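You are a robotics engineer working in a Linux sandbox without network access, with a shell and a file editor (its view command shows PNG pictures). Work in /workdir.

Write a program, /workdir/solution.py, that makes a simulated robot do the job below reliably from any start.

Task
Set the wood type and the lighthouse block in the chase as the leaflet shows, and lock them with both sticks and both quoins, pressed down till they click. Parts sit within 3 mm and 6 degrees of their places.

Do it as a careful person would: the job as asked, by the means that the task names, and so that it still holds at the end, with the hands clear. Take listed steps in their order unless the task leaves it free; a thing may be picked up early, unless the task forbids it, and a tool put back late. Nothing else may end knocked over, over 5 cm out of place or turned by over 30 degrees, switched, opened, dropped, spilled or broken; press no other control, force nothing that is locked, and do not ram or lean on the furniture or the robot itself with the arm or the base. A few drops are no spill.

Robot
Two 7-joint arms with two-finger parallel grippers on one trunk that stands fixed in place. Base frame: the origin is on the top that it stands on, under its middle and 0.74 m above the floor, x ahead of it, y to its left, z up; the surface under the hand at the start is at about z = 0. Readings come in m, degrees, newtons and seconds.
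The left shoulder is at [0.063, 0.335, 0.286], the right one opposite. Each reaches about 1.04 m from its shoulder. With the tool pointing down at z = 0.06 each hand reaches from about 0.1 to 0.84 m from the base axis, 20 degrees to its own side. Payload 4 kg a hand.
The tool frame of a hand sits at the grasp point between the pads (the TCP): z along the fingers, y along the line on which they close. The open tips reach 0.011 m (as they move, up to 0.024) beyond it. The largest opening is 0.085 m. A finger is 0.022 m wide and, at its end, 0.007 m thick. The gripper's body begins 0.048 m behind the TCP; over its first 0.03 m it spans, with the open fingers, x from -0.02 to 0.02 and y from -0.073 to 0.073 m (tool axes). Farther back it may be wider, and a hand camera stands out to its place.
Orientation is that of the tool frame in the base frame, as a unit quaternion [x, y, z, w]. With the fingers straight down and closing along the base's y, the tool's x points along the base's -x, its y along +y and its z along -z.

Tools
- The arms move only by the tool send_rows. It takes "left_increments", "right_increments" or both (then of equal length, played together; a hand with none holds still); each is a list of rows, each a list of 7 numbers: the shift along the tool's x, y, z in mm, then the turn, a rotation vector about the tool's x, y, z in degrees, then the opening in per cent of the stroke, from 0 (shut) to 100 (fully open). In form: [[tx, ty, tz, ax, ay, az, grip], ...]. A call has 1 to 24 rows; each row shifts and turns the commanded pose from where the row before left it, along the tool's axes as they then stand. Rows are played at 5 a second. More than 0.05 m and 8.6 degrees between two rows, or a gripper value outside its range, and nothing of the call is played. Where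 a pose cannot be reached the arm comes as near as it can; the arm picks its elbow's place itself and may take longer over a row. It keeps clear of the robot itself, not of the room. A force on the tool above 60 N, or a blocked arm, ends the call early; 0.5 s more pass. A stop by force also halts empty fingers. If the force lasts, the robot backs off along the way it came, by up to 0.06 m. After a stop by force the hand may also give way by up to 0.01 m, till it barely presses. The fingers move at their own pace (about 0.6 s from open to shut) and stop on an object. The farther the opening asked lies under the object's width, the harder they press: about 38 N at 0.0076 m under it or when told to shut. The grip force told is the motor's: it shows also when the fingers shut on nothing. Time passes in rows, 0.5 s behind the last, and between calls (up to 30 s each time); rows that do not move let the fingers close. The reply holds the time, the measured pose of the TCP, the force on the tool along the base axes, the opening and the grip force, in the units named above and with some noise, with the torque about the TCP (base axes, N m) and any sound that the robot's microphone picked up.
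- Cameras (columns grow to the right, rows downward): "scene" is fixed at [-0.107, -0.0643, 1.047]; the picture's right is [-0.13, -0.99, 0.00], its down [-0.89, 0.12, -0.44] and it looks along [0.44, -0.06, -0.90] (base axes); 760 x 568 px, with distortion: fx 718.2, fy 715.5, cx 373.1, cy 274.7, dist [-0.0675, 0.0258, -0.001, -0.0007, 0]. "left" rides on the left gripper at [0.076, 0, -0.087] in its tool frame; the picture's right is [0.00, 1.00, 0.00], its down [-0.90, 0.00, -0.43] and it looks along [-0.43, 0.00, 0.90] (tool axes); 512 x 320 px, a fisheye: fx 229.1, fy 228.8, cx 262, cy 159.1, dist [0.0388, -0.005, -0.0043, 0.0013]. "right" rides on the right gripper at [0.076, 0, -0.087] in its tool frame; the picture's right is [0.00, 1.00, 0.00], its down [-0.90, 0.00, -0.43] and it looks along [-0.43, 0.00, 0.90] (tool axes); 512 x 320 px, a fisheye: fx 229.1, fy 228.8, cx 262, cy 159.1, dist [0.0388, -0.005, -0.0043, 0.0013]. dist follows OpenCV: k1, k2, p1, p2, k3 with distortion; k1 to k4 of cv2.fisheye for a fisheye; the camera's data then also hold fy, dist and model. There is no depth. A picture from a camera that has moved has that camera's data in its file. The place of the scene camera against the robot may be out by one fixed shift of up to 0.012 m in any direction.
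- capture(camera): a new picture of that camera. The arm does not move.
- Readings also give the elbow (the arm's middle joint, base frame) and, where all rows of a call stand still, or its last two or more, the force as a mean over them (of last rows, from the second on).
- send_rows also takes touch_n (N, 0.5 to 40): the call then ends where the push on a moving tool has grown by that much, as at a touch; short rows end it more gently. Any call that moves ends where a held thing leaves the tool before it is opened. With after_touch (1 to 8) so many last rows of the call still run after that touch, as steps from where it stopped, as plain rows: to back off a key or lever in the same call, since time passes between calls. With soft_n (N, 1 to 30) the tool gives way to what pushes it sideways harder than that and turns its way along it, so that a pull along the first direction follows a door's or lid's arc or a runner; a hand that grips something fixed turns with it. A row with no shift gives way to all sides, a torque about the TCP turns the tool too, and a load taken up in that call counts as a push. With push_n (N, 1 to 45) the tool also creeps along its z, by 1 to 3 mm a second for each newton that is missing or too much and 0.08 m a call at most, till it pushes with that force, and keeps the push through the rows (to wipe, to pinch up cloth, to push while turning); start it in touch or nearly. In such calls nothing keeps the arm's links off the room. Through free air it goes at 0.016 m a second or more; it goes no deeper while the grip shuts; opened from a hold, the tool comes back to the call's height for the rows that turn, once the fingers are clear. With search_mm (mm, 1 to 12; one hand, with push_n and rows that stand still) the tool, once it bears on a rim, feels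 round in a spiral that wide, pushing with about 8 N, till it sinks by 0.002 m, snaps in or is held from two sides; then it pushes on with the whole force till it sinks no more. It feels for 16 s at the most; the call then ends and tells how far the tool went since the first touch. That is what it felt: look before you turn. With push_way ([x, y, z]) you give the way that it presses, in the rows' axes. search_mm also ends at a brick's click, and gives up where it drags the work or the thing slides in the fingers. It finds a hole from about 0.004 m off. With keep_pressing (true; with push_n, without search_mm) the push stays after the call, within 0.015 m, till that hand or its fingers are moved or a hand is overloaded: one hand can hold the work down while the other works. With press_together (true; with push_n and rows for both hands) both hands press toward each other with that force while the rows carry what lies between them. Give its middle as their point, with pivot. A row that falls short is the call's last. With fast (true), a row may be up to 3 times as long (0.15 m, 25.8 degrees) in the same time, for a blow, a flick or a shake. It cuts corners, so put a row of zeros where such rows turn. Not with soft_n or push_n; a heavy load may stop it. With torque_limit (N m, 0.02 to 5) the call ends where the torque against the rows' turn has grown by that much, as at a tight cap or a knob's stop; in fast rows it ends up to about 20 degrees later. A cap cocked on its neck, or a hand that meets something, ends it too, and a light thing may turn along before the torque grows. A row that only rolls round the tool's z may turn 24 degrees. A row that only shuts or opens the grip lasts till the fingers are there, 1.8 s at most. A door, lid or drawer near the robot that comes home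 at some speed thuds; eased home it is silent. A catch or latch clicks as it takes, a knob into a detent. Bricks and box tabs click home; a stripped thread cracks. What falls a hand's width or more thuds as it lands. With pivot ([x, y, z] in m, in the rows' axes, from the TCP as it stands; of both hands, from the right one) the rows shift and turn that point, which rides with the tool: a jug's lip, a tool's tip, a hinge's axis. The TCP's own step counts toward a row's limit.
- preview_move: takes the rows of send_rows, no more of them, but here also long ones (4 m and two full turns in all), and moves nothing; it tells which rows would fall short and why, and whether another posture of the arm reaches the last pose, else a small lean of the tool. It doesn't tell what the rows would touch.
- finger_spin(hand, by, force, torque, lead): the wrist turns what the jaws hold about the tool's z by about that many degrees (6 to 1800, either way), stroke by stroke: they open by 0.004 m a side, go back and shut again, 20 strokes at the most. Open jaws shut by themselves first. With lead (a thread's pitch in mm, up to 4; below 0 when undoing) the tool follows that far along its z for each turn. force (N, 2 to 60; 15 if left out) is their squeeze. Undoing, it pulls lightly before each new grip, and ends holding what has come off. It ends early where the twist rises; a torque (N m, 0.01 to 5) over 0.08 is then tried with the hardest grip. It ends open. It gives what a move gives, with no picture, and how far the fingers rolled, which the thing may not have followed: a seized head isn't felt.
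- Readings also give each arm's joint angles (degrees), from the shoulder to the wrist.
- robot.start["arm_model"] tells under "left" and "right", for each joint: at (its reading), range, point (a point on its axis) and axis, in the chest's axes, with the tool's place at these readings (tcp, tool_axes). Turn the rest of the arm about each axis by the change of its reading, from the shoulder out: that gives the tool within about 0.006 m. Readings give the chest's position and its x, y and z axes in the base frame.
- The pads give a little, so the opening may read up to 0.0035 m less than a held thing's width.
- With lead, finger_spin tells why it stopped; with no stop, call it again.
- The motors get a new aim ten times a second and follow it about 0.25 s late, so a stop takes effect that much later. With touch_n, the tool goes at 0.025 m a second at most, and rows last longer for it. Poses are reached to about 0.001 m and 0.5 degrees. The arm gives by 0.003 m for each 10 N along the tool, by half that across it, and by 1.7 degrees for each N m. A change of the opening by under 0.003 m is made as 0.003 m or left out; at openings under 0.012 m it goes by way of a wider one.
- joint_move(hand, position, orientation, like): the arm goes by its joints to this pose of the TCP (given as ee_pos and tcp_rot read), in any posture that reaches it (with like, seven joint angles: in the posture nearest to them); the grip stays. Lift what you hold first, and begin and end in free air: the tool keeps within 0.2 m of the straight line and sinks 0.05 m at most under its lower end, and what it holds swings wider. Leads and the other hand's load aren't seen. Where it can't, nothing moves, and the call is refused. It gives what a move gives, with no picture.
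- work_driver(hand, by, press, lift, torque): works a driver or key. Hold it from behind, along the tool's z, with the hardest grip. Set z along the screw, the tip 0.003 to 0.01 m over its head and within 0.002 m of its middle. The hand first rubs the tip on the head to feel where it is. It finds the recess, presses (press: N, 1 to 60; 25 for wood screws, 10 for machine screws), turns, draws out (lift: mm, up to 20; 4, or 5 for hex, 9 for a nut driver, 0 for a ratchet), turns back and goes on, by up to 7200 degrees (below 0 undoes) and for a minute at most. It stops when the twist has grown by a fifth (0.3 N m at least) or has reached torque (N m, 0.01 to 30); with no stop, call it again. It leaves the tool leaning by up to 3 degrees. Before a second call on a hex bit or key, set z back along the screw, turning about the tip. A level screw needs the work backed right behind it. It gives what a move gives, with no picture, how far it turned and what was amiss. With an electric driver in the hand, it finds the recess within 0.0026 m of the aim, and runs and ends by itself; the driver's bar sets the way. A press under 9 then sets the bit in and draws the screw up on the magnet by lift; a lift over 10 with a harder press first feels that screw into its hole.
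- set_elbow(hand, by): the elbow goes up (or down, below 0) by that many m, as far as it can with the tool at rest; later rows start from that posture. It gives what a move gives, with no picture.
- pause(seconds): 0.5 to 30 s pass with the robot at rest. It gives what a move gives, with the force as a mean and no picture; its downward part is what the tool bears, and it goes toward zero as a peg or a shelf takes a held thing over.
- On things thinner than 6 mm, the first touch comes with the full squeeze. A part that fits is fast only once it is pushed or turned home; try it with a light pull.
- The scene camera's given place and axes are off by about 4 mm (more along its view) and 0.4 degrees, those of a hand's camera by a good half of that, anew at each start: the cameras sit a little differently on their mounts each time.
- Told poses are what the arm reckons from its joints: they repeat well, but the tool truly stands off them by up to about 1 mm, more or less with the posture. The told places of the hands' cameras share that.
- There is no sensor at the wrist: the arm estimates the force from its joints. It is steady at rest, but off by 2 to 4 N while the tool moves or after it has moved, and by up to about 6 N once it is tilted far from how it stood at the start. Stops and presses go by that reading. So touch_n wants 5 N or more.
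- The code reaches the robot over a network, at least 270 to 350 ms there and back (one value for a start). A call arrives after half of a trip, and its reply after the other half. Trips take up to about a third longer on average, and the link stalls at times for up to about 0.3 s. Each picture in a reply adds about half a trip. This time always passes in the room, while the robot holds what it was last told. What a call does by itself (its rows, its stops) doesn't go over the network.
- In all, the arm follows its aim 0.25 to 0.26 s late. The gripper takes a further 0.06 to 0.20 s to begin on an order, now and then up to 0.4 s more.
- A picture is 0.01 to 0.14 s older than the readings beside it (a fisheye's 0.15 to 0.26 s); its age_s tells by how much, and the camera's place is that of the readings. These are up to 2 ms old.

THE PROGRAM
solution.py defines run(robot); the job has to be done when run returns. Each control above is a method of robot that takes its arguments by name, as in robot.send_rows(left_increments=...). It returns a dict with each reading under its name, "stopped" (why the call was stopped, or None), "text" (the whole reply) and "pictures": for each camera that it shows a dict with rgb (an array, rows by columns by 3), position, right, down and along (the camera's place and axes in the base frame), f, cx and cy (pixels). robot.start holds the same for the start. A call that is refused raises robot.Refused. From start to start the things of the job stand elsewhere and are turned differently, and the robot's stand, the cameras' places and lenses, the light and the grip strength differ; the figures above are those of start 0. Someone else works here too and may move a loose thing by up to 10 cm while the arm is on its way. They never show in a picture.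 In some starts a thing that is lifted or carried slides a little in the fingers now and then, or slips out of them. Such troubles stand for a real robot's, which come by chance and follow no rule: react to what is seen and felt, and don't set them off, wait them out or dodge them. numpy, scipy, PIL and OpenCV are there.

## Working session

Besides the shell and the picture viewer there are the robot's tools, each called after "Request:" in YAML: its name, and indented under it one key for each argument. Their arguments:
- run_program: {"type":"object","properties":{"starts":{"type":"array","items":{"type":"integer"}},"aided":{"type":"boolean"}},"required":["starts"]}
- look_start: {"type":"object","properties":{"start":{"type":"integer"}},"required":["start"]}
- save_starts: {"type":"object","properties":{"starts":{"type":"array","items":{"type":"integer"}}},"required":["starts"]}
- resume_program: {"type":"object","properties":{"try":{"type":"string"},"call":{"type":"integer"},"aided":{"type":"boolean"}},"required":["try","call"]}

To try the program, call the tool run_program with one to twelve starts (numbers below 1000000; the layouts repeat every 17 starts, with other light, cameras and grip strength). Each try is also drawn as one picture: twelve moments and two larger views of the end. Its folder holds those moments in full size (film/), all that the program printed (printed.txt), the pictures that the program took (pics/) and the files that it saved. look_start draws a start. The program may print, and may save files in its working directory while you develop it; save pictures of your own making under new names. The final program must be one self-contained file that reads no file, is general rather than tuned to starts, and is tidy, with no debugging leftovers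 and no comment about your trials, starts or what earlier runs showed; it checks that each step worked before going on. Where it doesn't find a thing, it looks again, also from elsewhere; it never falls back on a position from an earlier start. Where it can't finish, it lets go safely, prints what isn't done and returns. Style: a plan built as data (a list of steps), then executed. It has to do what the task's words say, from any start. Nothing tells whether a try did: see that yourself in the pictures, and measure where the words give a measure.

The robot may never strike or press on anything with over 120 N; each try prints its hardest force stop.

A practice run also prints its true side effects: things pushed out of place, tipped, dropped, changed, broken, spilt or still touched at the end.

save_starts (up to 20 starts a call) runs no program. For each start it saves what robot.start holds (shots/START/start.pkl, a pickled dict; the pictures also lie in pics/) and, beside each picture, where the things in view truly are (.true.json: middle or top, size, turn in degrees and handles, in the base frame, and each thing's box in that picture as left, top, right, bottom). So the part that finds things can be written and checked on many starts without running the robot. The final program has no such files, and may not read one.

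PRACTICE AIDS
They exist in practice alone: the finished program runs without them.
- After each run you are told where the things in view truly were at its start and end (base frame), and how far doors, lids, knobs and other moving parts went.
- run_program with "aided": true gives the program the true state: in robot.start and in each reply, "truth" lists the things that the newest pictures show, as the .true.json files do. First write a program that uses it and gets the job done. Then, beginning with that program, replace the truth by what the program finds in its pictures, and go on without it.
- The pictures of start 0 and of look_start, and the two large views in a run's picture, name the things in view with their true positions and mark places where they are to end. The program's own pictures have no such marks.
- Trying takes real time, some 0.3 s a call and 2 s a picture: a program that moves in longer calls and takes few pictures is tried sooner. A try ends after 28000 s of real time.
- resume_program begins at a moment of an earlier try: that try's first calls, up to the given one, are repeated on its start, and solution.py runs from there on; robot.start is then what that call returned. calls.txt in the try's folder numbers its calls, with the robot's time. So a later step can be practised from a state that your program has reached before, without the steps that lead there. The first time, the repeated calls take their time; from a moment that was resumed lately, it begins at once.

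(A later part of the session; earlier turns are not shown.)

```bash
cd /workdir && cat src/h_job.py
```

```text
# ---------------------------------------------------------------------------------------------
# Doing the job
# ---------------------------------------------------------------------------------------------

SURVEY_ROWS = {"left": (400, 290, 180, 70, -40), "right": (-570, -460, -350, -240, -130)}
HELD_FAST, SLIPPED = (0.25, 0.15, 0.2, 0.2, 0.3, 0.2), (2, 0.3, 2, 0.3, 4, 0.3)
FINGER_HALF_WIDTH = 11.0
ATTEMPTS = 14


class Job:
    def __init__(self, robot):
        self.arms = [Arm(robot, side) for side in ("left", "right")]
        self.room = Room()
        self.planner = Planner(self.room, self.arms)
        self.active = None
        self.surveys = 0
        self.views = []

    # Moving about

    def travel(self, arm, goal, rest=0):
        """Take an arm to a pose in free air, after the other one has made room."""
        if self.active not in (None, arm):
            self.active.move(self.planner.route(self.active, self.active.park))
        self.active = arm
        if abs(arm.joints[2]) > 20 and not arm.held and arm.pose[2, 3] > 200:
            arm.unfold(arm.aim)
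        self.attempt(arm, goal, self.planner.route(arm, goal), rest=rest)

    def attempt(self, arm, goal, path, **options):
        """Move along a path, and remember its goal if the arm does not get there."""
        try:
            arm.move(path, **options)
        except Setback:
            self.planner.failures.append((arm, goal))
            raise

    def creep(self, arm, path, force, step=4.0):
        """Move slowly where something may be in the way."""
        if arm.follow(path, step=step, angle=1.5, touch_n=force) or gap(arm.pose, path[-1])[0] > 3.5:
            raise Setback(f"something is in the way of the {arm.side} hand")

    def feel(self, arm, goal, way, path=(), leads=(3.0, 6.0)):
        """Aim a little beyond a pose and let the arm's give take up the rest. Returns how far beyond it got."""
        for lead in leads:
            stopped = arm.follow([*path, moved(goal, lead * way)], step=3.0, angle=1.5, touch_n=17)
            beyond, path = (arm.pose[:3, 3] - goal[:3, 3]) @ way, ()
            print("  felt", np.round(way, 1), lead, round(beyond, 1))
            if stopped or beyond < -3.5:
                raise Setback(f"something is in the way of the {arm.side} hand")
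            if beyond < lead - 1.5:
                return beyond
        raise Setback(f"the {arm.side} hand did not meet what it felt for")

    def look_from(self, arm, tool):
        self.travel(arm, tool, rest=3)
        return arm.look()

    def nearest_arm(self, point):
        return min(self.arms, key=lambda arm: length(point - arm.shoulder) - 150 * (arm is self.active))

    # Finding things

    def first_survey(self):
        """Unfold the arms, look the table over and calibrate both cameras on the chase."""
        for arm in self.arms:
            arm.move([moved(arm.aim, (-30, 0, 40)), frame(arm.aim[:3, :3], (340, 330 * arm.outward, 360))])
            arm.unfold(arm.park)
        views = []
        for arm in self.arms:
            own = []
            for y in SURVEY_ROWS[arm.side]:
                arm.move(arm.swing(arm.aim, looking_at((300, y, 0), 295, 90 * arm.outward, 14)), rest=2)
                own.append(arm.look())
            arm.camera.balance(own)
            arm.move(arm.swing(arm.aim, arm.park))
            views += own
        self.find_furniture(views)
        for arm in self.arms[::-1]:
            self.calibrate_camera(arm)
        self.find_furniture(views, with_chase=False)
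        self.find_loose(views)

    def find_furniture(self, views, with_chase=True):
        room = self.room
        evidence, plan = Evidence(views), Plan(views, TABLE_LOW, TABLE_HIGH, 12.0, 5.0)
        room.easel = [Box.spanning((-240, -152, -200), (240, 155, 2), evidence.find_leaflet(plan).pose)]
        boards = []
        for board in evidence.find_flat(BOARD, plan, 3):
            if board.score > 0.08 and not any(board.overlaps(other) for other in boards):
                boards.append(board)
        room.boards = [Box.spanning(-BOARD.half - 40 * Z, BOARD.half, board.pose) for board in boards]
        room.clutter.carve(views, room.easel + ROBOT_BODY)
        if with_chase:
            room.chase = self.find_chase(views, plan)[1]

    def calibrate_camera(self, arm):
        room, views = self.room, []
        for wrist, distance in ((-140, 185), (-70, 230), (0, 185), (70, 230), (140, 185)):
            tool = self.planner.viewpoint(arm, room.chase[:3, 3], distance, views[-1:], wrist=wrist)
            views.append(self.look_from(arm, tool))
        _, guess = max((self.measure_chase(views, room.chase @ variant) for variant in CHASE_LOOKALIKES),
                       key=lambda one: one[0])
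        arm.camera.mount = np.eye(4)
        room.chase = calibrate(arm.camera, CHASE_EDGES, guess, views, CHASE_WALLS)
        if self.measure_chase(views, room.chase)[0] < 0.6:
            raise Setback("the chase is not where it was")

    def wanted(self):
        return [kind for kind in PARTS if kind not in self.room.seated]

    def find_loose(self, views):
        found = self.room.evidence(views).find_parts(self.wanted(), TABLE_LOW, TABLE_HIGH)
        self.room.loose = {one.kind: one for one in found}

    def survey(self):
        """Look the table over again, each time from somewhat different places."""
        self.surveys += 1
        x, along = ((300, 0), (250, 40), (350, -40))[self.surveys % 3]
        views = []
        for arm in sorted(self.arms, key=lambda arm: arm is not self.active):
            for y in SURVEY_ROWS[arm.side]:
                views.append(self.look_from(arm, self.planner.viewpoint(arm, np.array([x, y + along, 0]), 280)))
        self.find_furniture(views, with_chase=False)
        self.track_chase(views)
        self.find_loose(views)

    def measure_chase(self, views, guess, hiding=()):
        """The chase fitted from a guess: how well the pictures agree with it, and its pose."""
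        def contents(pose):
            return [Box(pose @ box.pose, box.half) for box in self.room.forme()[len(CHASE_WALLS):]]

        pose = fit(CHASE_EDGES, moved(guess, (0, 0, -guess[2, 3])), views, (6, 6, 0.1, 0.02, 0.02, 10),
                   (7, 5, 3, 2, 2), [*hiding, *contents(guess)], CHASE_WALLS)
        walls = [Box(pose @ wall.pose, wall.half) for wall in CHASE_WALLS]
        support, count = edge_support(CHASE_EDGES, pose, views, [*hiding, *contents(pose), *walls])
        return support * count / (count + 10), pose

    def find_chase(self, views, plan, hiding=()):
        evidence = Evidence(views, hiding)
        guesses = [one.pose @ shift(z=-WALL / 2) for one in evidence.find_flat(CHASE, plan, 3)[:2]]
        return max((self.measure_chase(evidence.views_of(guess, 4), guess @ variant, hiding)
                    for guess in guesses for variant in CHASE_LOOKALIKES), key=lambda one: one[0])

    def track_chase(self, views, hiding=()):
        """Measure the chase anew; it may have been shifted."""
        centre = self.room.chase[:2, 3]
        support, pose = self.measure_chase(views, self.room.chase, hiding)
        if support < 0.55:
            found = self.find_chase(views, Plan(views, centre - 260, centre + 260, 12.0, 5.0, hiding), hiding)
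            support, pose = found if found[0] > support + 0.05 else (support, pose)
        self.chase_support = support
        if support < 0.36:
            raise Setback("the chase cannot be made out")
        self.room.chase = pose

    def review(self, views, kind, centre):
        """Bring the beliefs about a part and its neighbours up to date from close pictures."""
        room, evidence = self.room, self.room.evidence(views)
        sure, unsure = [], []
        for one in room.loose.values():
            shown = max(view.sees(apply(one.pose, one.kind.corners)).mean() for view in views)
            if one.kind is kind:
                one = evidence.polish(evidence.sight(kind, one.pose))
            elif length(one.centre - centre) < 130 and shown > 0.8:
                if evidence.sight(one.kind, one.pose).score < min(0.6 * one.score, LIKELY):
                    continue
            plain = not one.kind.figure or not turns_needed(one.kind, one.pose)
            (sure if plain and one.score > (CERTAIN if one.kind is kind else LIKELY) else unsure).append(one)
        near = [one for one in unsure if length(one.centre - centre) < 130 and one.kind is not kind]
        found = evidence.find_parts(self.wanted(), centre[:2] - 130, centre[:2] + 130, sure + near)
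        room.loose = {}
        for one in best_first(found + unsure):
            if one.kind not in room.loose and one.score > DOUBTFUL and not any(
                    one.overlaps(other) for other in room.loose.values()):
                room.loose[one.kind] = one

    def inspect(self, kind):
        """Look closely at where a part is believed to be, till its pose is plain."""
        prior, views = self.room.loose[kind], []
        arm = self.nearest_arm(prior.centre)
        while len(views) < 4:
            sideways = kind.has_face and turns_needed(kind, prior.pose) > 0
            facing = prior.pose[:3, 2] if sideways and len(views) % 2 == 0 else None
            tool = self.planner.viewpoint(arm, prior.centre, 150 + 0.9 * kind.half.max(), views, facing)
            views.append(self.look_from(arm, tool))
            self.review(views, kind, prior.centre)
            one = self.room.loose.get(kind)
            if one is None:
                if len(views) >= 2:
                    return None
                continue
            as_thought = length(one.centre - prior.centre) < 4 and lean_of(one.pose) < 1 and not sideways
            if one.score > CERTAIN and len(views) >= (1 if as_thought else 3 if sideways and kind.figure else 2):
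                break
            prior = one
        self.views = views
        return self.room.loose.get(kind)

    def locate(self, kind):
        for _ in range(3):
            if kind not in self.room.loose:
                self.survey()
            sighting = kind in self.room.loose and self.inspect(kind)
            if sighting:
                return sighting
        raise Setback(f"the {kind.name} is nowhere to be seen")

    # Taking and putting down

    def pick(self, arm, sighting, grasp):
        kind = sighting.kind
        arm.opening = grasp.opening
        view = self.look_from(arm, sighting.pose @ grasp.tool @ shift(z=-HOVER))
        evidence = self.room.evidence([view, *self.views])
        sigma = LEVEL if lean_of(sighting.pose) < 1 else FREE
        pose = evidence.sight(kind, sighting.pose, sigma, (4, 3, 2, 2)).pose
        if evidence.likeness(kind, pose, [view]) < min(0.5 * sighting.score, LIKELY):
            raise Setback(f"the {kind.name} does not lie as it did")
        tool = pose @ grasp.tool
        try:
            self.creep(arm, [tool @ shift(z=-HOVER + 8), tool], 10, step=5)
        except Setback:
            self.planner.failures.append((arm, tool))
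            raise
        arm.fingers(0)
        if abs(arm.width - grasp.width + 1) > 4.5:
            self.planner.failures.append((arm, tool))
            arm.fingers(max(grasp.opening, arm.width + 8))
            raise Setback(f"the fingers did not close on the {kind.name}")
        grip = inverse(arm.pose) @ pose
        grip[:3, :3] = rotation_of(np.cross(grip[:3, :3] @ grasp.tool[:3, 1], Y)) @ grip[:3, :3]
        grip[1, 3] = 0
        arm.held = kind, grip
        self.room.loose.pop(kind)
        arm.move([moved(arm.aim, (0, 0, 10)), moved(arm.aim, (0, 0, 45))], step=15)

    def check_grip(self, arm, view):
        """Measure how the part sits in the fingers, as it may have slid."""
        kind, grip = arm.held
        evidence = Evidence([view])

        def sight(guess, sigma):
            return evidence.sight(kind, view.tool @ guess, sigma, (5, 3, 2, 2), axes=view.tool[:3, :3])

        best = sight(grip, HELD_FAST)
        if best.score < 0.5:
            pad = shift(z=tip_reach(arm.width) - 5)
            tries = [sight(shift(x, 0, z) @ pad @ turn(Y, tilt) @ inverse(pad) @ grip, SLIPPED)
                     for x, z, tilt in itertools.product((-6, 0, 6), (0, 5), (-30, -18, -8, 0, 8, 18, 30))]
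            slid = max(tries, key=lambda one: one.score * (1 - np.dot(gap(one.pose, best.pose), (0.015, 0.004))))
            best = slid if slid.score > 1.3 * best.score else best
        self.grip_score = best.score
        if best.score < DOUBTFUL:
            raise Setback(f"the {kind.name} cannot be made out in the fingers")
        arm.held = kind, inverse(view.tool) @ best.pose
        return Box(best.pose, kind.half + 3)

    def let_go(self, arm, spare):
        kind, grip = arm.held
        self.room.loose[kind] = Sighting(kind, arm.pose @ grip, CERTAIN)
        arm.held = None
        arm.fingers(np.abs(grip[1, :3]) @ kind.size + spare)

    def put_down(self, arm, step):
        """Put the held part on free ground, as nearly face up as the grasp allows."""
        kind, grip = arm.held
        width = kind.size[np.abs(grip[1, :3]).argmax()]
        grasp = Grasp(inverse(grip), width, width + 10)
        places = (self.planner.resting_place(arm, step, grasp, stance, arm.aim[:3, 3])
                  for _, stance in self.planner.stances_for(kind, grasp))
        pose = next((pose for pose in places if pose is not None), None)
        if pose is None:
            return self.set_aside(arm)
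        self.check_grip(arm, self.look_from(arm, moved(pose @ grasp.tool, (0, 0, 45))))
        tool = pose @ inverse(arm.held[1])
        if clearance(tool, finger_points(width), self.room.obstacles(kind))[0] < 0.5 or not arm.reaches([tool]):
            raise Setback(f"the {kind.name} has slid in the fingers")
        try:
            height = -self.feel(arm, tool, -Z, [moved(tool, (0, 0, 35))], (3.0, 6.5, 10.0, 14.0))
            arm.move([moved(tool, (0, 0, height + 0.3))])
        except Setback:
            self.planner.failures.append((arm, tool))
            raise
        self.let_go(arm, 10)
        arm.move([arm.aim @ shift(z=-HOVER)], step=12)

    def set_aside(self, arm):
        """Lower whatever the hand holds on to free ground, just as it hangs, and let go."""
        kind, _ = arm.held
        spots, _ = self.planner.free_spots(kind)
        tools = [frame(arm.aim[:3, :3], spot + 20 * Z) for spot in sorted(
            spots, key=lambda spot: length(spot - arm.aim[:3, 3]))]
        tool = next((tool for tool in tools if arm.reaches([moved(tool, (0, 0, 70)), tool])), None)
        if tool is not None:
            self.travel(arm, moved(tool, (0, 0, 70)))
        arm.follow([moved(arm.aim, (0, 0, 15 - arm.aim[2, 3]))], step=3, touch_n=7)
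        self.let_go(arm, 12)
        arm.move([arm.aim @ shift(z=-HOVER)], step=12)

    # Working in the chase

    def tool_for(self, step, grip, pose):
        """The tool pose for a pose of the held part in the chase, raised a little if the fingers need it."""
        forme = [Box(self.room.chase @ box.pose, box.half) for box in self.room.forme()] + self.room.ground()
        tool, fingers = self.room.chase @ pose @ inverse(grip), finger_points(step.across @ step.kind.size + 1)
        raised = [moved(tool, (0, 0, lift)) for lift in np.arange(0, 2.6, 0.5)]
        return next((tool for tool, room in zip(raised, clearance(raised, fingers, forme)) if room > 0.6), None)

    def can_insert(self, arm, step):
        """Whether the held part can go straight in; its grip is then restated the right way round."""
        kind, held = arm.held
        for grip in (held @ flip for flip in kind.symmetries):
            if (grip[2, 2] < -0.985 and abs(grip[1, :3] @ step.across) > 0.99
                    and pad_area(kind, inverse(grip), step.across @ kind.size) >= 40
                    and self.planner.can_set(arm, step, grip)
                    and all(self.tool_for(step, grip, pose) is not None for pose in step.entry())):
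                arm.held = kind, grip
                return True
        return False

    def insert(self, arm, step):
        kind, poses = step.kind, step.entry()
        hover = moved(self.tool_for(step, arm.held[1], poses[0]), (0, 0, 22))
        view = self.look_from(arm, hover)
        self.track_chase([view], [self.check_grip(arm, view)])
        if not self.can_insert(arm, step) or gap(self.tool_for(step, arm.held[1], poses[0]), hover)[0] > 32:
            raise Setback(f"the {kind.name} or the chase has shifted")
        arm.move([self.tool_for(step, arm.held[1], poses[0])], step=12, rest=1)
        path = []
        for move, pose in zip(step.way_in[1:], poses[1:]):
            grip = arm.held[1]
            tool = self.tool_for(step, grip, pose)
            if tool is None:
                raise Setback(f"the {kind.name} sits too deep in the fingers")
            if move.feel is None:
                path.append(tool)
                continue
            way = (self.room.chase @ kind.place)[:3, :3] @ move.feel
            error = self.feel(arm, self.room.chase @ pose @ inverse(grip), way, path)
            arm.held, path = (kind, moved(grip, -error * way @ arm.pose[:3, :3])), []
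        self.creep(arm, path, 17, step=2)
        self.let_go(arm, 4 if step.finish == "push" else 6)
        arm.move([moved(arm.aim, (0, 0, 20)), moved(arm.aim, (0, 0, 45))], step=(5, 13))

    def fingertip_paths(self, arm, opening, sides, tips):
        """Tool poses for fingertip places in the chase's frame, in the handier of two turns of the hand."""
        paths = [[self.room.chase @ shift(*tip) @ upright_tool(yaw) @ shift(z=-tip_reach(opening)) for tip in tips]
                 for yaw in (sides, sides + 180)]
        for hand in sorted(self.arms, key=lambda other: other is not arm):
            now = hand.solve(hand.aim)[0][0, 6]
            for path in sorted(paths, key=lambda path: abs(hand.solve(path[0])[0][0, 6] - now)):
                if hand.reaches(path) and self.planner.hand_is_clear(path):
                    return hand, path
        raise Setback("no hand reaches into the chase there")

    def shove(self, arm, kind, pose, way):
        """Push a part that stands in the chase along -X or Y to its place, with the fingers' edges."""
        opening = 13.0 if way[0] else 0.0
        line = pose[:3, 3] * (1 - np.abs(way) - Z)
        start = line + ((apply(pose, kind.corners) @ way).min() - FINGER_HALF_WIDTH - 4) * way
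        end = line + ((apply(kind.place, kind.corners) @ way).min() - FINGER_HALF_WIDTH) * way
        forme = [Box(self.room.chase @ box.pose, box.half) for box in self.room.forme()]
        for height in (FLOOR + 3, WALL + 2):
            tips = [start + 48 * Z, start + height * Z, end + height * Z,
                    end - 4 * way + height * Z, end - 6 * way + 48 * Z]
            hand, path = self.fingertip_paths(arm, opening, 0 if way[0] else 90, tips)
            if clearance(path, finger_points(opening), forme).min() > 1:
                break
        else:
            raise Setback(f"there is no room to push the {kind.name}")
        hand.opening = opening
        self.travel(hand, path[0], rest=2)
        self.creep(hand, [path[1]], 9, step=5)
        self.feel(hand, path[2], self.room.chase[:3, :3] @ way)
        hand.move([path[3], path[3], path[4]], step=(2, 2, 13))

    def press(self, arm, step):
        """Press a stick or quoin down with the shut fingertips. Returns whether it went home."""
        kind, home = step.kind, True
        top = FLOOR + kind.size[2]
        for along in (-50, 50) if kind is LONG_STICK else (0,):
            x, y, _ = apply(kind.place, (along, -2.5 if step.finish == "press" else -1, 0))
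            hand, path = self.fingertip_paths(
                arm, 0, yaw_of(kind.place), [(x, y, top + 28), (x, y, top - 3)])
            hand.opening = 0
            self.travel(hand, path[0], rest=2)
            hand.follow([path[1]], step=2, touch_n=8)
            print("  touch", round(self.room.in_chase(hand.pose)[2, 3] - tip_reach(0) - top, 2))
            hand.send([hand.row(hand.aim, hand.aim)] * 10, push_n=45 if step.finish == "click" else 20)
            height = self.room.in_chase(hand.pose)[2, 3] - tip_reach(0) - top
            print("  press", kind.name, round(height, 2), [k for k in hand.reply if not k.startswith(("left", "right"))])
            home &= height < 2
            hand.aim = moved(hand.pose, (0, 0, -max(0, hand.force[2]) / STIFFNESS))
            hand.move([path[0]], step=15, rest=2)
        return home

    def misplacement(self, kind, pose):
        """How far a part is from its place: the offset along the chase's axes, and the angle."""
        pose = min((self.room.in_chase(pose @ flip) for flip in kind.symmetries),
                   key=lambda pose: gap(pose, kind.place)[1])
        return pose[:3, 3] - kind.place[:3, 3], gap(pose, kind.place)[1]

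    def check_place(self, arm, kind):
        """Look into the chase and fit a part at its place."""
        room = self.room
        view = self.look_from(arm, self.planner.viewpoint(arm, apply(room.chase, kind.place[:3, 3]), 165))
        self.track_chase([view], [Box(room.chase @ kind.place, kind.half + 2)])
        return room.evidence([view], kind).sight(kind, room.chase @ kind.place, LEVEL)

    def is_home(self, sighting):
        offset, angle = self.misplacement(sighting.kind, sighting.pose)
        print("  home?", sighting.kind.name, np.round(offset, 1), round(angle, 1), round(sighting.score, 2))
        return sighting.score > LIKELY and (np.abs(offset) < (1.7, 2.3, 2)).all() and angle < 3

    def settle(self, arm, step, pose):
        """Push or press a part that stands in the chase to its place, and check it."""
        kind = step.kind
        if step.finish == "push":
            pose = self.room.in_chase(pose)
            if pose[1, 3] < kind.place[1, 3] - 3:
                self.shove(arm, kind, pose, Y)
                pose[1, 3] = kind.place[1, 3]
            self.shove(arm, kind, pose, -X)
        elif not self.press(arm, step):
            return
        self.room.loose[kind] = Sighting(kind, self.room.chase @ kind.place, CERTAIN)
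        sighting = self.check_place(self.active, kind)
        if self.is_home(sighting):
            self.room.seated[kind] = kind.place
            del self.room.loose[kind]

    def nearly_home(self, step, pose):
        offset, angle = self.misplacement(step.kind, pose)
        if step.finish == "push":
            return -2.5 < offset[0] < 45 and -20 < offset[1] < 2.5 and abs(offset[2]) < 2.5 and angle < 25
        return length(offset[:2]) < 2 and offset[2] < 6 and angle < 3

    # The steps

    def advance(self, step):
        """Do the next thing that brings a part nearer to being set."""
        arm = next((arm for arm in self.arms if arm.held), None)
        if arm is None:
            sighting = self.locate(step.kind)
            if self.nearly_home(step, sighting.pose):
                return self.settle(self.active, step, sighting.pose)
            arm, grasp = self.planner.direct(step, sighting.pose) or self.planner.staging(step, sighting.pose)
            self.pick(arm, sighting, grasp)
        if self.can_insert(arm, step):
            self.insert(arm, step)
            self.settle(arm, step, self.room.loose[step.kind].pose)
        else:
            self.put_down(arm, step)

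    def recover(self):
        """After a setback, lift the working hand clear and see whether it still holds its part."""
        arm = self.active
        if arm.held:
            kind, grip = arm.held
            arm.send([arm.row(arm.aim, arm.aim)] * 3)
            if arm.width < kind.size.min() - 6:
                below = arm.pose @ grip
                self.room.loose[kind] = Sighting(kind, moved(below, (0, 0, 15 - below[2, 3])), 0.0)
                arm.held = None
        lag = arm.pose[:3, 3] - arm.aim[:3, 3]
        eased = moved(arm.aim, lag + 2 * unit(lag) * (length(lag) > 1.5))
        arm.follow([eased, eased, moved(eased, (0, 0, np.clip(95 - eased[2, 3], 10, 60)))], step=10, rest=2)

    def do(self, step):
        for _ in range(ATTEMPTS):
            try:
                self.advance(step)
            except Setback as setback:
                print(f"{step.kind.name}: {setback}")
                self.recover()
            if step.kind in self.room.seated:
                return True
        return False

    def withdraw(self):
        for arm in self.arms:
            if arm.held:
                self.set_aside(arm)
        self.travel(self.active, self.active.park)


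def run(robot):
    job = Job(robot)
    job.first_survey()
    for step in PLAN:
        if not job.do(step):
            break
    job.withdraw()
```

```bash
cd /workdir && cat src/d_arm.py src/e_room.py; cat devrun.py
```

```text
# ---------------------------------------------------------------------------------------------
# Arms
# ---------------------------------------------------------------------------------------------

STROKE = 85.0
STIFFNESS = 2.1  # newtons for each millimetre that a tool is held back from its aim
JOINT_LOW = np.array([-150, -60, -1, 12, -165, 7, -167])
JOINT_HIGH = np.array([150, 115, 1, 143, 165, 112, 167])


def tip_reach(opening):
    """How far the fingertips stand beyond the TCP; they swing on parallel links."""
    return np.sqrt(57.15 ** 2 - (opening / 2 - 5.5) ** 2) - 32.85


class Arm:
    """One arm, kept in the posture with its elbow straight up."""

    def __init__(self, robot, side):
        self.robot, self.side = robot, side
        model = robot.start["arm_model"][side]
        points = np.array(model["point"]) * 1000
        chest = np.array(robot.start["chest position"]) * 1000
        self.shoulder = chest + (points[0, 0], points[0, 1], points[1, 2])
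        self.upper = np.linalg.norm(points[3] - points[1])
        self.fore = np.linalg.norm(points[5] - points[3])
        self.hand = np.linalg.norm(np.array(model["tcp"]) * 1000 - points[5])
        self.sense = np.sign(model["axis"][0][2])
        self.opening = STROKE
        self.read(robot.start)
        self.aim = self.pose
        self.camera = Camera(self.pose, robot.start["pictures"][side])
        self.outward = np.sign(self.shoulder[1])
        self.park = shift(290, 470 * self.outward, 300) @ upright_tool(90 * self.outward)
        self.held = None

    def read(self, reply):
        side = self.side
        self.pose = frame(Rotation.from_quat(reply[side + "_tcp_rot"]).as_matrix(),
                          np.array(reply[side + "_ee_pos"]) * 1000)
        self.joints = np.array(reply[side + "_joint angles"])
        self.force = np.array(reply[side + "_wrist_force"])
        self.width = reply[side + "_grip_width"] * 1000
        self.squeeze = reply[side + "_finger_force"]
        self.reply = reply

    def solve(self, poses):
        """Joint angles for a stack of tool poses, and whether each lies within the limits."""
        poses = np.asarray(poses).reshape(-1, 4, 4)
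        wrist = poses[:, :3, 3] - self.hand * poses[:, :3, 2] - self.shoulder
        reach = np.linalg.norm(wrist, axis=1)
        bend = (reach ** 2 - self.upper ** 2 - self.fore ** 2) / (2 * self.upper * self.fore)
        elbow = np.arccos(np.clip(bend, -1, 1))
        heading = np.arctan2(wrist[:, 1], wrist[:, 0])
        lift = np.arccos(wrist[:, 2] / reach) - np.arctan2(
            self.fore * np.sin(elbow), self.upper + self.fore * np.cos(elbow))
        forearm = Rotation.from_euler("ZY", np.c_[heading, lift + elbow]).as_matrix()
        rest = forearm.transpose(0, 2, 1) @ poses[:, :3, :3] * (-1, -1, 1)
        joints = np.degrees(np.c_[
            self.sense * heading, lift, 0 * lift, elbow,
            -self.sense * np.arctan2(rest[:, 1, 2], rest[:, 0, 2]),
            np.arccos(np.clip(rest[:, 2, 2], -1, 1)),
            -self.sense * np.arctan2(rest[:, 2, 1], -rest[:, 2, 0])])
        return joints, ((joints >= JOINT_LOW) & (joints <= JOINT_HIGH)).all(axis=1)

    def reaches_all(self, paths):
        """For paths of equal length, whether the arm can follow each without a joint wrapping round."""
        joints, within = self.solve(paths)
        steps = np.abs(np.diff(joints.reshape(*paths.shape[:2], 7), axis=1))
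        return within.reshape(paths.shape[:2]).all(axis=1) & (steps < 100).all(axis=(1, 2))

    def reaches(self, poses):
        return self.reaches_all(np.array([poses]))[0]

    def forward(self, joints):
        return (frame(None, self.shoulder) @ turn(Z, self.sense * joints[0]) @ turn(Y, joints[1])
                @ shift(z=self.upper) @ turn(Y, joints[3]) @ shift(z=self.fore)
                @ turn(Z, -self.sense * joints[4]) @ turn(Y, joints[5])
                @ turn(Z, 180 - self.sense * joints[6]) @ shift(z=self.hand))

    def swing(self, start, goal):
        """Poses from start to goal, even in the joints and never lower than the straight line."""
        (first, last), _ = self.solve([start, goal])
        count = max(2, int(np.abs(last - first).max() / 8) + 1)
        path = []
        for share in np.arange(1, count) / count:
            pose = self.forward(first + share * (last - first))
            pose[2, 3] = max(pose[2, 3], start[2, 3] + share * (goal[2, 3] - start[2, 3]))
            path.append(pose)
        return path + [goal]

    def row(self, before, after):
        step = inverse(before) @ after
        values = [*step[:3, 3], *np.degrees(vector_of(step[:3, :3])), self.opening / STROKE * 100]
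        return [float(value) for value in values]

    def send(self, rows, **options):
        self.read(self.robot.send_rows(**{self.side + "_increments": rows}, **options))
        return self.reply["stopped"]

    def follow(self, path, step=45.0, angle=8.2, rest=0, **options):
        """Move through the poses in straight pieces, in rows of one length or of one for each piece.

        Returns why the arm stopped early, if it did. A rest in free air shows where it truly aims.
        """
        marks = [self.aim]
        for goal, stride in zip(path, np.broadcast_to(step, len(path))):
            start = marks[-1]
            distance, degrees = gap(start, goal)
            count = max(1, int(np.ceil(max(distance / stride, degrees / angle))))
            marks += [between(start, goal, (k + 1) / count) for k in range(count)]
        marks += marks[-1:] * rest
        rows = [self.row(a, b) for a, b in zip(marks, marks[1:])]
        for first in range(0, len(rows), 24):
            stopped = self.send(rows[first:first + 24], **options)
            if stopped:
                line = [between(a, b, share) for a, b in zip(marks, marks[1:]) for share in np.arange(0, 1, 0.1)]
                nearest = min(line, key=lambda pose: sum(gap(pose, self.pose)))
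                self.aim = nearest if "row's line" in stopped else self.pose
                return stopped
        distance, degrees = gap(self.pose, marks[-1])
        if distance > 15 or degrees > 5:
            self.aim = self.pose
            return "the arm fell short"
        self.aim = between(marks[-1], self.pose, 0 if not rest else 0.5 if distance < 2 else 1)
        return None

    def move(self, path, **options):
        stopped = self.follow(path, **options)
        if stopped:
            raise Setback(f"the {self.side} arm was stopped: {stopped}")

    def look(self):
        """A picture of the hand's camera; the arm has to be at rest."""
        picture = self.robot.capture(camera=self.side)["pictures"][self.side]
        self.camera.refine_rig(self.pose, picture)
        view = View(picture, self.camera)
        view.hide_gripper(self.width)
        return view

    def fingers(self, opening):
        self.opening = float(np.clip(opening, 0, STROKE))
        self.send([self.row(self.aim, self.aim)])

    def unfold(self, goal):
        """Go to a pose high in free air by the joints, taking up the elbow-up posture."""
        self.read(self.robot.joint_move(
            hand=self.side, position=(goal[:3, 3] / 1000).tolist(),
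            orientation=Rotation.from_matrix(goal[:3, :3]).as_quat().tolist(),
            like=self.solve(goal)[0][0].tolist()))
        self.aim = self.pose


# ---------------------------------------------------------------------------------------------
# The room
# ---------------------------------------------------------------------------------------------

CAMERA_AT = np.array([76.0, 0.0, -87.0])
CAMERA_AIM = np.array([-0.24, 0.0, 0.97])

# Spheres (x, y, z, radius) in the tool frame: linkage, housing, camera and wrist.
HAND_SPHERES = np.array(
    [(0, y, -66, 21) for y in (-54, -27, 0, 27, 54)]
    + [(0, 0, -105, 42), (0, 0, -145, 44), (0, 0, -195, 48), (0, 0, -250, 48), (0, 0, -310, 55)]
    + [(82, 0, -100, 23), (66, 0, -130, 22), (55, -25, -165, 28), (55, 25, -165, 28)], float)


def finger_back(height):
    """Thickness of a finger at some height above its tip."""
    return np.interp(height, (6.0, 6.1, 38.0, 45.0), (7.0, 12.5, 12.5, 32.0))


def finger_points(opening):
    heights = np.array([0, 6, 6.1, 14, 22, 30, 38, 45.0])
    points = [(x, side * (opening / 2 + share * back), tip_reach(opening) - height)
              for side in (-1, 1) for height, back in zip(heights, finger_back(heights))
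              for share in (0, 1) for x in (-11, -4, 4, 11)]
    return np.array(points)


def clearance(poses, points, boxes, radii=0.0, table=True):
    """For each pose, the least distance from the points that it carries to the boxes and the table."""
    poses = np.asarray(poses).reshape(-1, 4, 4)
    placed = points @ poses[:, :3, :3].transpose(0, 2, 1) + poses[:, None, :3, 3]
    least = (placed[..., 2] - radii).min(axis=1) if table else np.full(len(poses), 1e3)
    centre = placed.mean(axis=1)
    spread = np.linalg.norm(points - points.mean(axis=0), axis=1).max() + np.max(radii)
    for box in boxes:
        near = box.distance(centre) - spread < np.minimum(least, 30)
        if near.any():
            least[near] = np.minimum(least[near], (box.distance(placed[near]) - radii).min(axis=1))
    return least


def hand_clearance(poses, boxes):
    return clearance(poses, HAND_SPHERES[:, :3], boxes, HAND_SPHERES[:, 3])


def looking_at(point, distance, yaw, pitch):
    """The tool pose that has a point in the free middle of the hand camera's picture."""
    pose = upright_tool(yaw, pitch)
    return moved(pose, point - apply(pose, CAMERA_AT + distance * CAMERA_AIM))


ROBOT_BODY = [Box.spanning((-150, -45, 0), (75, 45, 130)), Box.spanning((-150, -45, 0), (10, 45, 900)),
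              Box.spanning((10, 285, 0), (110, 385, 350)), Box.spanning((10, -385, 0), (110, -285, 350))]
TABLE_LOW, TABLE_HIGH = np.array([50.0, -720.0]), np.array([620.0, 520.0])


class Clutter:
    """Shelves and cloths, as the cells of space that look blue or yellow from every side."""
    LOW, HIGH, CELL = np.array([60, -900, 7.5]), np.array([760, 700, 140]), 15.0

    def __init__(self):
        axes = (np.arange(a, b, self.CELL) for a, b in zip(self.LOW, self.HIGH))
        self.cells = np.stack(np.meshgrid(*axes, indexing="ij"), axis=-1)
        self.seen, self.filled = np.zeros((2, *self.cells.shape[:3]))
        self.field = np.full(self.seen.shape, 1e3)

    def carve(self, views, hiding):
        for view in views:
            seen = view.sees(self.cells, hiding)
            self.seen += seen
            self.filled += seen * view.sample(view.colours["clutter"], view.project(self.cells))
        solid = ndimage.binary_opening(self.filled > 0.8 * self.seen + 0.3, np.ones((3, 3, 1)))
        if solid.any():
            self.field = self.CELL * (ndimage.distance_transform_edt(~solid) - ndimage.distance_transform_edt(solid))

    def distance(self, points):
        index = np.moveaxis((points - self.LOW) / self.CELL, -1, 0)
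        inside = ndimage.map_coordinates(self.field, index.reshape(3, -1), order=1, mode="nearest")
        return inside.reshape(points.shape[:-1]) + np.maximum(points[..., 2] - self.HIGH[2], 0)


class Room:
    """What is believed to stand where. Parts that are set are kept in the chase's frame."""

    def __init__(self):
        self.chase = None
        self.boards, self.easel = [], []
        self.clutter = Clutter()
        self.loose, self.seated = {}, {}

    def forme(self, without=None):
        """The chase's walls and the parts in it, in the chase's frame."""
        return CHASE_WALLS + [Box(pose @ solid.pose, solid.half) for kind, pose in self.seated.items()
                              if kind is not without for solid in kind.solids]

    def ground(self):
        floor = Box.spanning((-OUTER_X, -OUTER_Y, -40), (OUTER_X, OUTER_Y, FLOOR), self.chase)
        return [*self.boards, floor]

    def screens(self, without=None):
        """What may hide a loose part from a camera."""
        return [*self.easel, *ROBOT_BODY, *(Box(self.chase @ box.pose, box.half) for box in self.forme(without))]

    def evidence(self, views, without=None):
        return Evidence(views, self.screens(without), self.ground())

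    def obstacles(self, without=None):
        return [*self.ground(), *self.screens(without), self.clutter,
                *(one.box for one in self.loose.values() if one.kind is not without)]

    def in_chase(self, pose):
        return inverse(self.chase) @ pose
import sys,time,traceback,pickle,copy,glob,os; sys.path.insert(0,'/workdir')
import main; from main import *; from rec import Rec
np.set_printoptions(precision=1,suppress=True,linewidth=200)
LOG=open('trace.txt','w'); T0=time.time(); JOB=[None]; BASE=[0]
def nm(k): return k.name[7:] if k in LETTERS else ''.join(w[0] for w in k.name.split())
def log(*a): print(*a,file=LOG,flush=True)
class P(pickle.Pickler):
    def persistent_id(s,o):
        if isinstance(o,Kind) and o in PARTS: return o.name
        if isinstance(o,Rec): return 'robot'
def dump(job,f):
    v=job.views; job.views=[]
    with open(f,'wb') as o: P(o).dump(job)
    job.views=v
def load(f,r):
    class U(pickle.Unpickler):
        def persistent_load(s,n): return r if n=='robot' else next(k for k in PARTS if k.name==n)
    job=U(open(f,'rb')).load(); JOB[0]=job; return job
def instrument(r):
    N=lambda:len(r.log)-1+BASE[0]
    def tag():
        j=JOB[0]
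        return j and dict(chase=j.room.chase,held={a.side:(a.held[0].name,a.held[1]) for a in j.arms if a.held},aim={a.side:a.aim for a in j.arms})
    r.tagger=tag
    def wrap(cls,name,after):
        f=getattr(cls,name,None)
        if f is None: return
        def g(s,*a,**k):
            n=N()
            if cls is Job: JOB[0]=s
            if name=='do': dump(s,'state_%d.pkl'%n)
            try: x=f(s,*a,**k)
            except Setback as e: log('%d-%d'%(n,N()),name,'SETBACK'); raise
            log('%d-%d'%(n,N()),name,after(s,x,*a)); return x
        setattr(cls,name,g)
    def st(x): return 'None' if not x else '%s %.2f %s lean %.0f turns %d'%(nm(x.kind),x.score,x.centre.round(),lean_of(x.pose),turns_needed(x.kind,x.pose))
    wrap(Job,'find_loose',lambda s,x,*a:' '.join('%s%.2f'%(nm(k),v.score) for k,v in s.room.loose.items())+' t=%.0f'%(time.time()-T0))
    wrap(Job,'inspect',lambda s,x,*a:st(x))
    wrap(Job,'pick',lambda s,x,arm,si,g:'%s w %.1f/%.1f tz %.2f'%(arm.side,arm.width,g.width,arm.pose[2,2]))
    f=Job.check_grip
    def cg(s,arm,view):
        b=arm.held[1]; x=f(s,arm,view); d=arm.held[1]; log('   grip %.2f'%s.grip_score,d[:3,3]-b[:3,3],np.degrees(vector_of(d[:3,:3]@b[:3,:3].T))); return x
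    Job.check_grip=cg
    h=Job.track_chase
    def tc(s,*a):
        b=s.room.chase; h(s,*a); d=inverse(b)@s.room.chase; log('   chase %.2f'%s.chase_support,d[:2,3],'yaw %.2f'%yaw_of(d))
    Job.track_chase=tc
    for n in('put_down','set_aside','insert','shove','press','survey','calibrate_camera'): wrap(Job,n,lambda s,x,*a:'' if x is None else x)
    wrap(Job,'do',lambda s,x,step:'%s %s t=%.0f'%(nm(step.kind),x,time.time()-T0))
    main.print=lambda *a:(log(*a),str(a[0]).startswith('  ') or print(str(a[0])[:70]))
def run(robot,body=None):
    r=Rec(robot); r.log[0][1]['base']=BASE[0]; instrument(r)
    try: (body or main.run)(r)
    except Exception: traceback.print_exc(limit=-4,file=sys.stdout); traceback.print_exc(file=LOG)
    finally: r.save(); print('calls',len(r.log),'t %.0f cpu %.0f'%(time.time()-T0,time.process_time()))
def resume(robot,state,count=99,prepare=None):
    BASE[0]=int(state.split('_')[-1][:-4])
    def body(r):
        job=load(state,r)
        if prepare: prepare(job)
        for step in [s for s in PLAN if s.kind not in job.room.seated][:count]:
            if not job.do(step): break
        job.withdraw()
    run(robot,body)
```

```bash
cd /workdir && cat src/c_view.py
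```

```text
# ---------------------------------------------------------------------------------------------
# Pictures and model fitting
# ---------------------------------------------------------------------------------------------

TABLE_COLOUR = np.array([0.85, 1.0, 0.85])


def ramp(values, zero, one):
    return np.clip((values - zero) / (one - zero), 0, 1)


class View:
    """A picture of a hand camera, with the camera's pose and the part hidden by the gripper."""

    def __init__(self, picture, camera):
        self.camera = camera
        self.told = told_pose(picture)
        self.focal = np.array([picture["f"], picture["fy"]])
        self.centre = np.array([picture["cx"], picture["cy"]])
        self.bend = np.array(picture["dist"])
        self.rgb = cv2.GaussianBlur(picture["rgb"].astype(np.float32), (0, 0), 0.6)
        self.free = np.ones(self.rgb.shape[:2], np.uint8)

    @property
    def pose(self):
        return self.told @ self.camera.mount

    @property
    def tool(self):
        return self.told @ inverse(self.camera.rig)

    def project(self, points):
        pose = self.pose
        local = (points - pose[:3, 3]) @ pose[:3, :3]
        off_axis = np.hypot(local[..., 0], local[..., 1]) + 1e-9
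        angle = np.minimum(np.arctan2(off_axis, local[..., 2]), 1.6)
        square, k = angle ** 2, self.bend
        radius = angle * (1 + square * (k[0] + square * (k[1] + square * (k[2] + square * k[3]))))
        return local[..., :2] * (radius / off_axis)[..., None] * self.focal + self.centre

    @cached_property
    def colours(self):
        """For each pixel, how well it fits each colour class, and how sharp an edge lies on it."""
        red, green, blue = np.moveaxis(self.rgb * self.camera.gain, 2, 0)
        total = red + green + blue + 15
        warm, verdant = (red - blue) / total, (green - (red + blue) / 2) / total
        hue = verdant / np.maximum(warm, 0.03)
        yellow = ramp(verdant, 0.05, 0.07) * ramp(warm, 0.16, 0.2)
        slope = np.hypot(*(cv2.Sobel(self.rgb, -1, k, 1 - k) for k in (0, 1))) / 8
        maps = {
            "wood": ramp(warm, 0.035, 0.07) * ramp(hue, -0.02, 0.05) * (1 - yellow),
            "brown": ramp(warm, 0.06, 0.1) * ramp(hue, 0.04, -0.02) * ramp(hue, -0.27, -0.18),
            "red": ramp(warm, 0.04, 0.08) * ramp(hue, -0.18, -0.27),
            "ink": ramp(warm, 0.07, 0.025) * ramp(verdant, 0.025, 0.01),
            "clutter": np.maximum(yellow, ramp(warm, -0.06, -0.1)),
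            "edge": np.minimum(1, np.linalg.norm(slope, axis=2) / total * 14)}
        return {name: values.astype(np.float32) for name, values in maps.items()}

    def hide_gripper(self, opening):
        rows, columns = np.indices(self.free.shape)
        self.free[:] = np.hypot(columns - self.centre[0], rows - self.centre[1]) < 258
        half, tip = opening / 2, tip_reach(opening)
        solids = [corners((-38, -40, -90), (38, 40, -72)), corners((-18, -24, -75), (18, 24, -50))]
        for side in (-1, 1):
            knuckle = np.r_[corners((-17, half - 1, tip - 55), (17, half + 33, tip - 39)),
                            corners((-21, 4, -85), (21, 70, -72))]
            solids += [solid * (1, side, 1) for solid in (
                corners((-11, half, tip - 40), (11, half + 7, tip)),
                corners((-8, half, tip - 42), (8, half + 13, tip - 6)), knuckle)]
        covered = np.zeros_like(self.free)
        for solid in solids:
            outline = self.project(apply(self.tool, solid)).round().astype(np.int32)
            cv2.fillConvexPoly(covered, cv2.convexHull(outline), 1)
        self.free[cv2.dilate(covered, np.ones((5, 5), np.uint8)) > 0] = 0
        self.free[[0, -1]] = self.free[:, [0, -1]] = 0

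    def sample(self, image, pixels):
        count = pixels.size // 2
        table = np.zeros((count // 128 + 1, 128, 2), np.float32)
        table.reshape(-1, 2)[:count] = pixels.reshape(-1, 2)
        values = cv2.remap(image, table, None, cv2.INTER_LINEAR).reshape(-1, *image.shape[2:])
        return values[:count].reshape(pixels.shape[:-1] + image.shape[2:])

    def sees(self, points, boxes=()):
        """Which points are in the picture and neither behind the gripper nor behind a box."""
        seen = self.sample(self.free, self.project(points)) > 0
        for box in boxes:
            seen &= ~box.blocks(self.pose[:3, 3], points)
        return seen


def told_pose(picture):
    left, _, right = np.linalg.svd(np.array([picture[key] for key in ("right", "down", "along")]).T)
    return frame(left @ right, np.array(picture["position"]) * 1000)


class Camera:
    """How a hand camera sits on its tool: as told (rig) and the correction found for it (mount)."""

    def __init__(self, tool, picture):
        self.rig = inverse(tool) @ told_pose(picture)
        self.mount = np.eye(4)
        self.gain = np.ones(3)
        self.readings = 1

    def balance(self, views):
        """Take the colour cast out, going by the green table."""
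        pixels = np.concatenate([view.rgb[view.free > 0][::7] for view in views]) + 1
        red, _, blue = (pixels / pixels[:, 1:2]).T
        table = (red + blue < 1.82) & (np.abs(red - blue) < 0.28) & (pixels[:, 1] > 50)
        self.gain = TABLE_COLOUR / (np.median(red[table]), 1, np.median(blue[table]))

    def refine_rig(self, tool, picture):
        self.readings += 1
        self.rig = between(self.rig, inverse(tool) @ told_pose(picture), 1 / self.readings)


@dataclass
class Matches:
    """Model points, how a shift of each moves it across its edge in the picture, and the misfit."""
    points: np.ndarray
    slopes: np.ndarray
    misfit: np.ndarray
    weight: np.ndarray
    index: np.ndarray


def match(edges, pose, view, reach, boxes=()):
    """Search across each visible model edge for the colour step that belongs to it."""
    points = apply(pose, edges.points)
    sight = unit(view.pose[:3, 3] - points)
    facing = np.einsum("nkj,nj->nk", edges.faces @ pose[:3, :3].T, sight)
    index = np.nonzero(np.where(edges.inked, facing.min(axis=1), facing.max(axis=1)) > 0.12)[0]
    index = index[view.sees(points[index], boxes)]
    points, facing, inked = points[index], facing[index], edges.inked[index]
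    pixels = view.project(points)
    steps = view.project(points[:, None] + 0.1 * np.eye(3)) * 10 - pixels[:, None] * 10
    tangent = np.einsum("nj,njk->nk", edges.along[index] @ pose[:3, :3].T, steps)
    scale, tangent = length(tangent), unit(tangent)
    normal = tangent[:, ::-1] * (-1, 1)
    offsets = np.arange(-reach - 1.5, reach + 1.6, 0.5)
    grid = (pixels[:, None, None] + offsets[:, None, None] * normal[:, None, None]
            + np.array([-0.8, 0.8])[:, None] * tangent[:, None, None])
    samples = view.sample(view.rgb, grid)
    profile = (samples[:, :, 0] + samples[:, :, 1]) / 2
    open_view = view.sample(view.free, grid[:, :, 0]) > 0
    rise, grey = profile[:, 3:] - profile[:, :-3], profile @ np.full(3, 1 / 3, np.float32)
    variance = length(rise) ** 2 / 3 - (grey[:, 3:] - grey[:, :-3]) ** 2
    strength = np.sqrt(np.abs(length(rise) ** 2 / 3 + 4 * variance)) / (grey.mean(axis=1)[:, None] + 25)
    warmth = (profile[..., 0] - profile[..., 2]) / (3 * grey + 30)
    warming = warmth[:, 3:] - warmth[:, :-3]
    strength *= np.where(inked[:, None], np.clip(warming / 0.03, 0, 1), 1)
    strength *= open_view[:, 3:] & open_view[:, :-3]
    places = (offsets[3:] + offsets[:-3]) / 2
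    before, middle, after = strength[:, :-2], strength[:, 1:-1], strength[:, 2:]
    peaks = (middle >= before) & (middle > after)
    merit = peaks * middle / (middle + 0.1) * np.exp(-0.5 * (places[1:-1] / (0.8 * reach)) ** 2)
    best = np.arange(len(index)), merit.argmax(axis=1)
    curve = np.minimum(before[best] - 2 * middle[best] + after[best], -1e-6)
    misfit = places[1:-1][best[1]] + np.clip(0.25 * (before[best] - after[best]) / curve, -0.3, 0.3)
    weight = peaks[best] * middle[best] ** 2 / (middle[best] ** 2 + 0.06 ** 2)
    grazing = (facing.min(axis=1) > 0) & (facing.min(axis=1) < 0.15) & ~inked
    weight *= np.where(grazing, 0.3, 1) * np.clip(scale / 1.2, 0.1, 1)
    return Matches(points, np.einsum("njk,nk->nj", steps, normal), misfit, weight, index)


def twist_rows(found, about):
    """How the misfits change with a shift and a turn (in degrees) in the axes of a frame."""
    slopes = found.slopes @ about[:3, :3]
    arms = (found.points - about[:3, 3]) @ about[:3, :3]
    return np.c_[slopes, np.radians(np.cross(arms, slopes))]


def twisted(twist):
    return frame(rotation_of(np.radians(twist[3:])), twist[:3])


def robust_solve(rows, misfit, weight, sigma, drift, scale):
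    """Least squares that discounts outliers and holds the total change (drift) near zero."""
    change = np.zeros(rows.shape[1])
    stiffness = 1 / np.square(sigma)
    for _ in range(3):
        trust = weight / (1 + ((misfit - rows @ change) / scale) ** 2) ** 2 / scale ** 2
        change = np.linalg.solve(rows.T @ (rows * trust[:, None]) + np.diag(stiffness),
                                 rows.T @ (trust * misfit) - stiffness * drift)
    return change


FREE = (6, 6, 3, 6, 6, 10)
LEVEL = (6, 6, 0.02, 0.02, 0.02, 10)


def fit(edges, pose, views, sigma=FREE, reaches=(5, 4, 3, 2, 2), boxes=(), solids=(), axes=np.eye(3)):
    """Move a model till its edges lie on those in the pictures; sigma says how far it may go."""
    drift = np.zeros(6)
    for reach in reaches:
        about = frame(axes, pose[:3, 3])
        hiding = [*boxes, *(Box(pose @ solid.pose, solid.half) for solid in solids)]
        found = [match(edges, pose, view, reach, hiding) for view in views]
        change = robust_solve(np.concatenate([twist_rows(one, about) for one in found]),
                              np.concatenate([one.misfit for one in found]),
                              np.concatenate([one.weight for one in found]),
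                              sigma, drift, 0.6 * reach)
        drift += change
        pose = about @ twisted(change) @ inverse(about) @ pose
    return pose


def edge_support(edges, pose, views, boxes=()):
    """The share of the visible model edges that the pictures show, and how many were visible."""
    found = [match(edges, pose, view, 2, boxes) for view in views]
    support = np.concatenate([np.minimum(1, one.weight * 1.5) / (1 + (one.misfit / 0.9) ** 4)
                              for one in found])
    return support.sum() / (len(support) + 1), len(support)


def calibrate(camera, edges, pose, views, solids):
    """Find the camera's true seat together with the level pose of a model seen from all sides."""
    sigma = np.array([8, 8, 1.0, 0.05, 0.05, 10, 3, 3, 3, 0.5, 0.5, 0.5])
    drift = np.zeros(12)
    for reach in (7, 6, 5, 4, 3, 2, 2, 2):
        about = frame(None, pose[:3, 3])
        hiding = [Box(pose @ solid.pose, solid.half) for solid in solids]
        found = [match(edges, pose, view, reach, hiding) for view in views]
        rows = [np.c_[twist_rows(one, about), -twist_rows(one, view.pose)]
                for one, view in zip(found, views)]
        change = robust_solve(np.concatenate(rows), np.concatenate([one.misfit for one in found]),
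                              np.concatenate([one.weight for one in found]) / 20,
                              sigma, drift, 0.6 * reach)
        drift += change
        pose = about @ twisted(change[:6]) @ inverse(about) @ pose
        camera.mount = camera.mount @ twisted(change[6:])
    return pose
```

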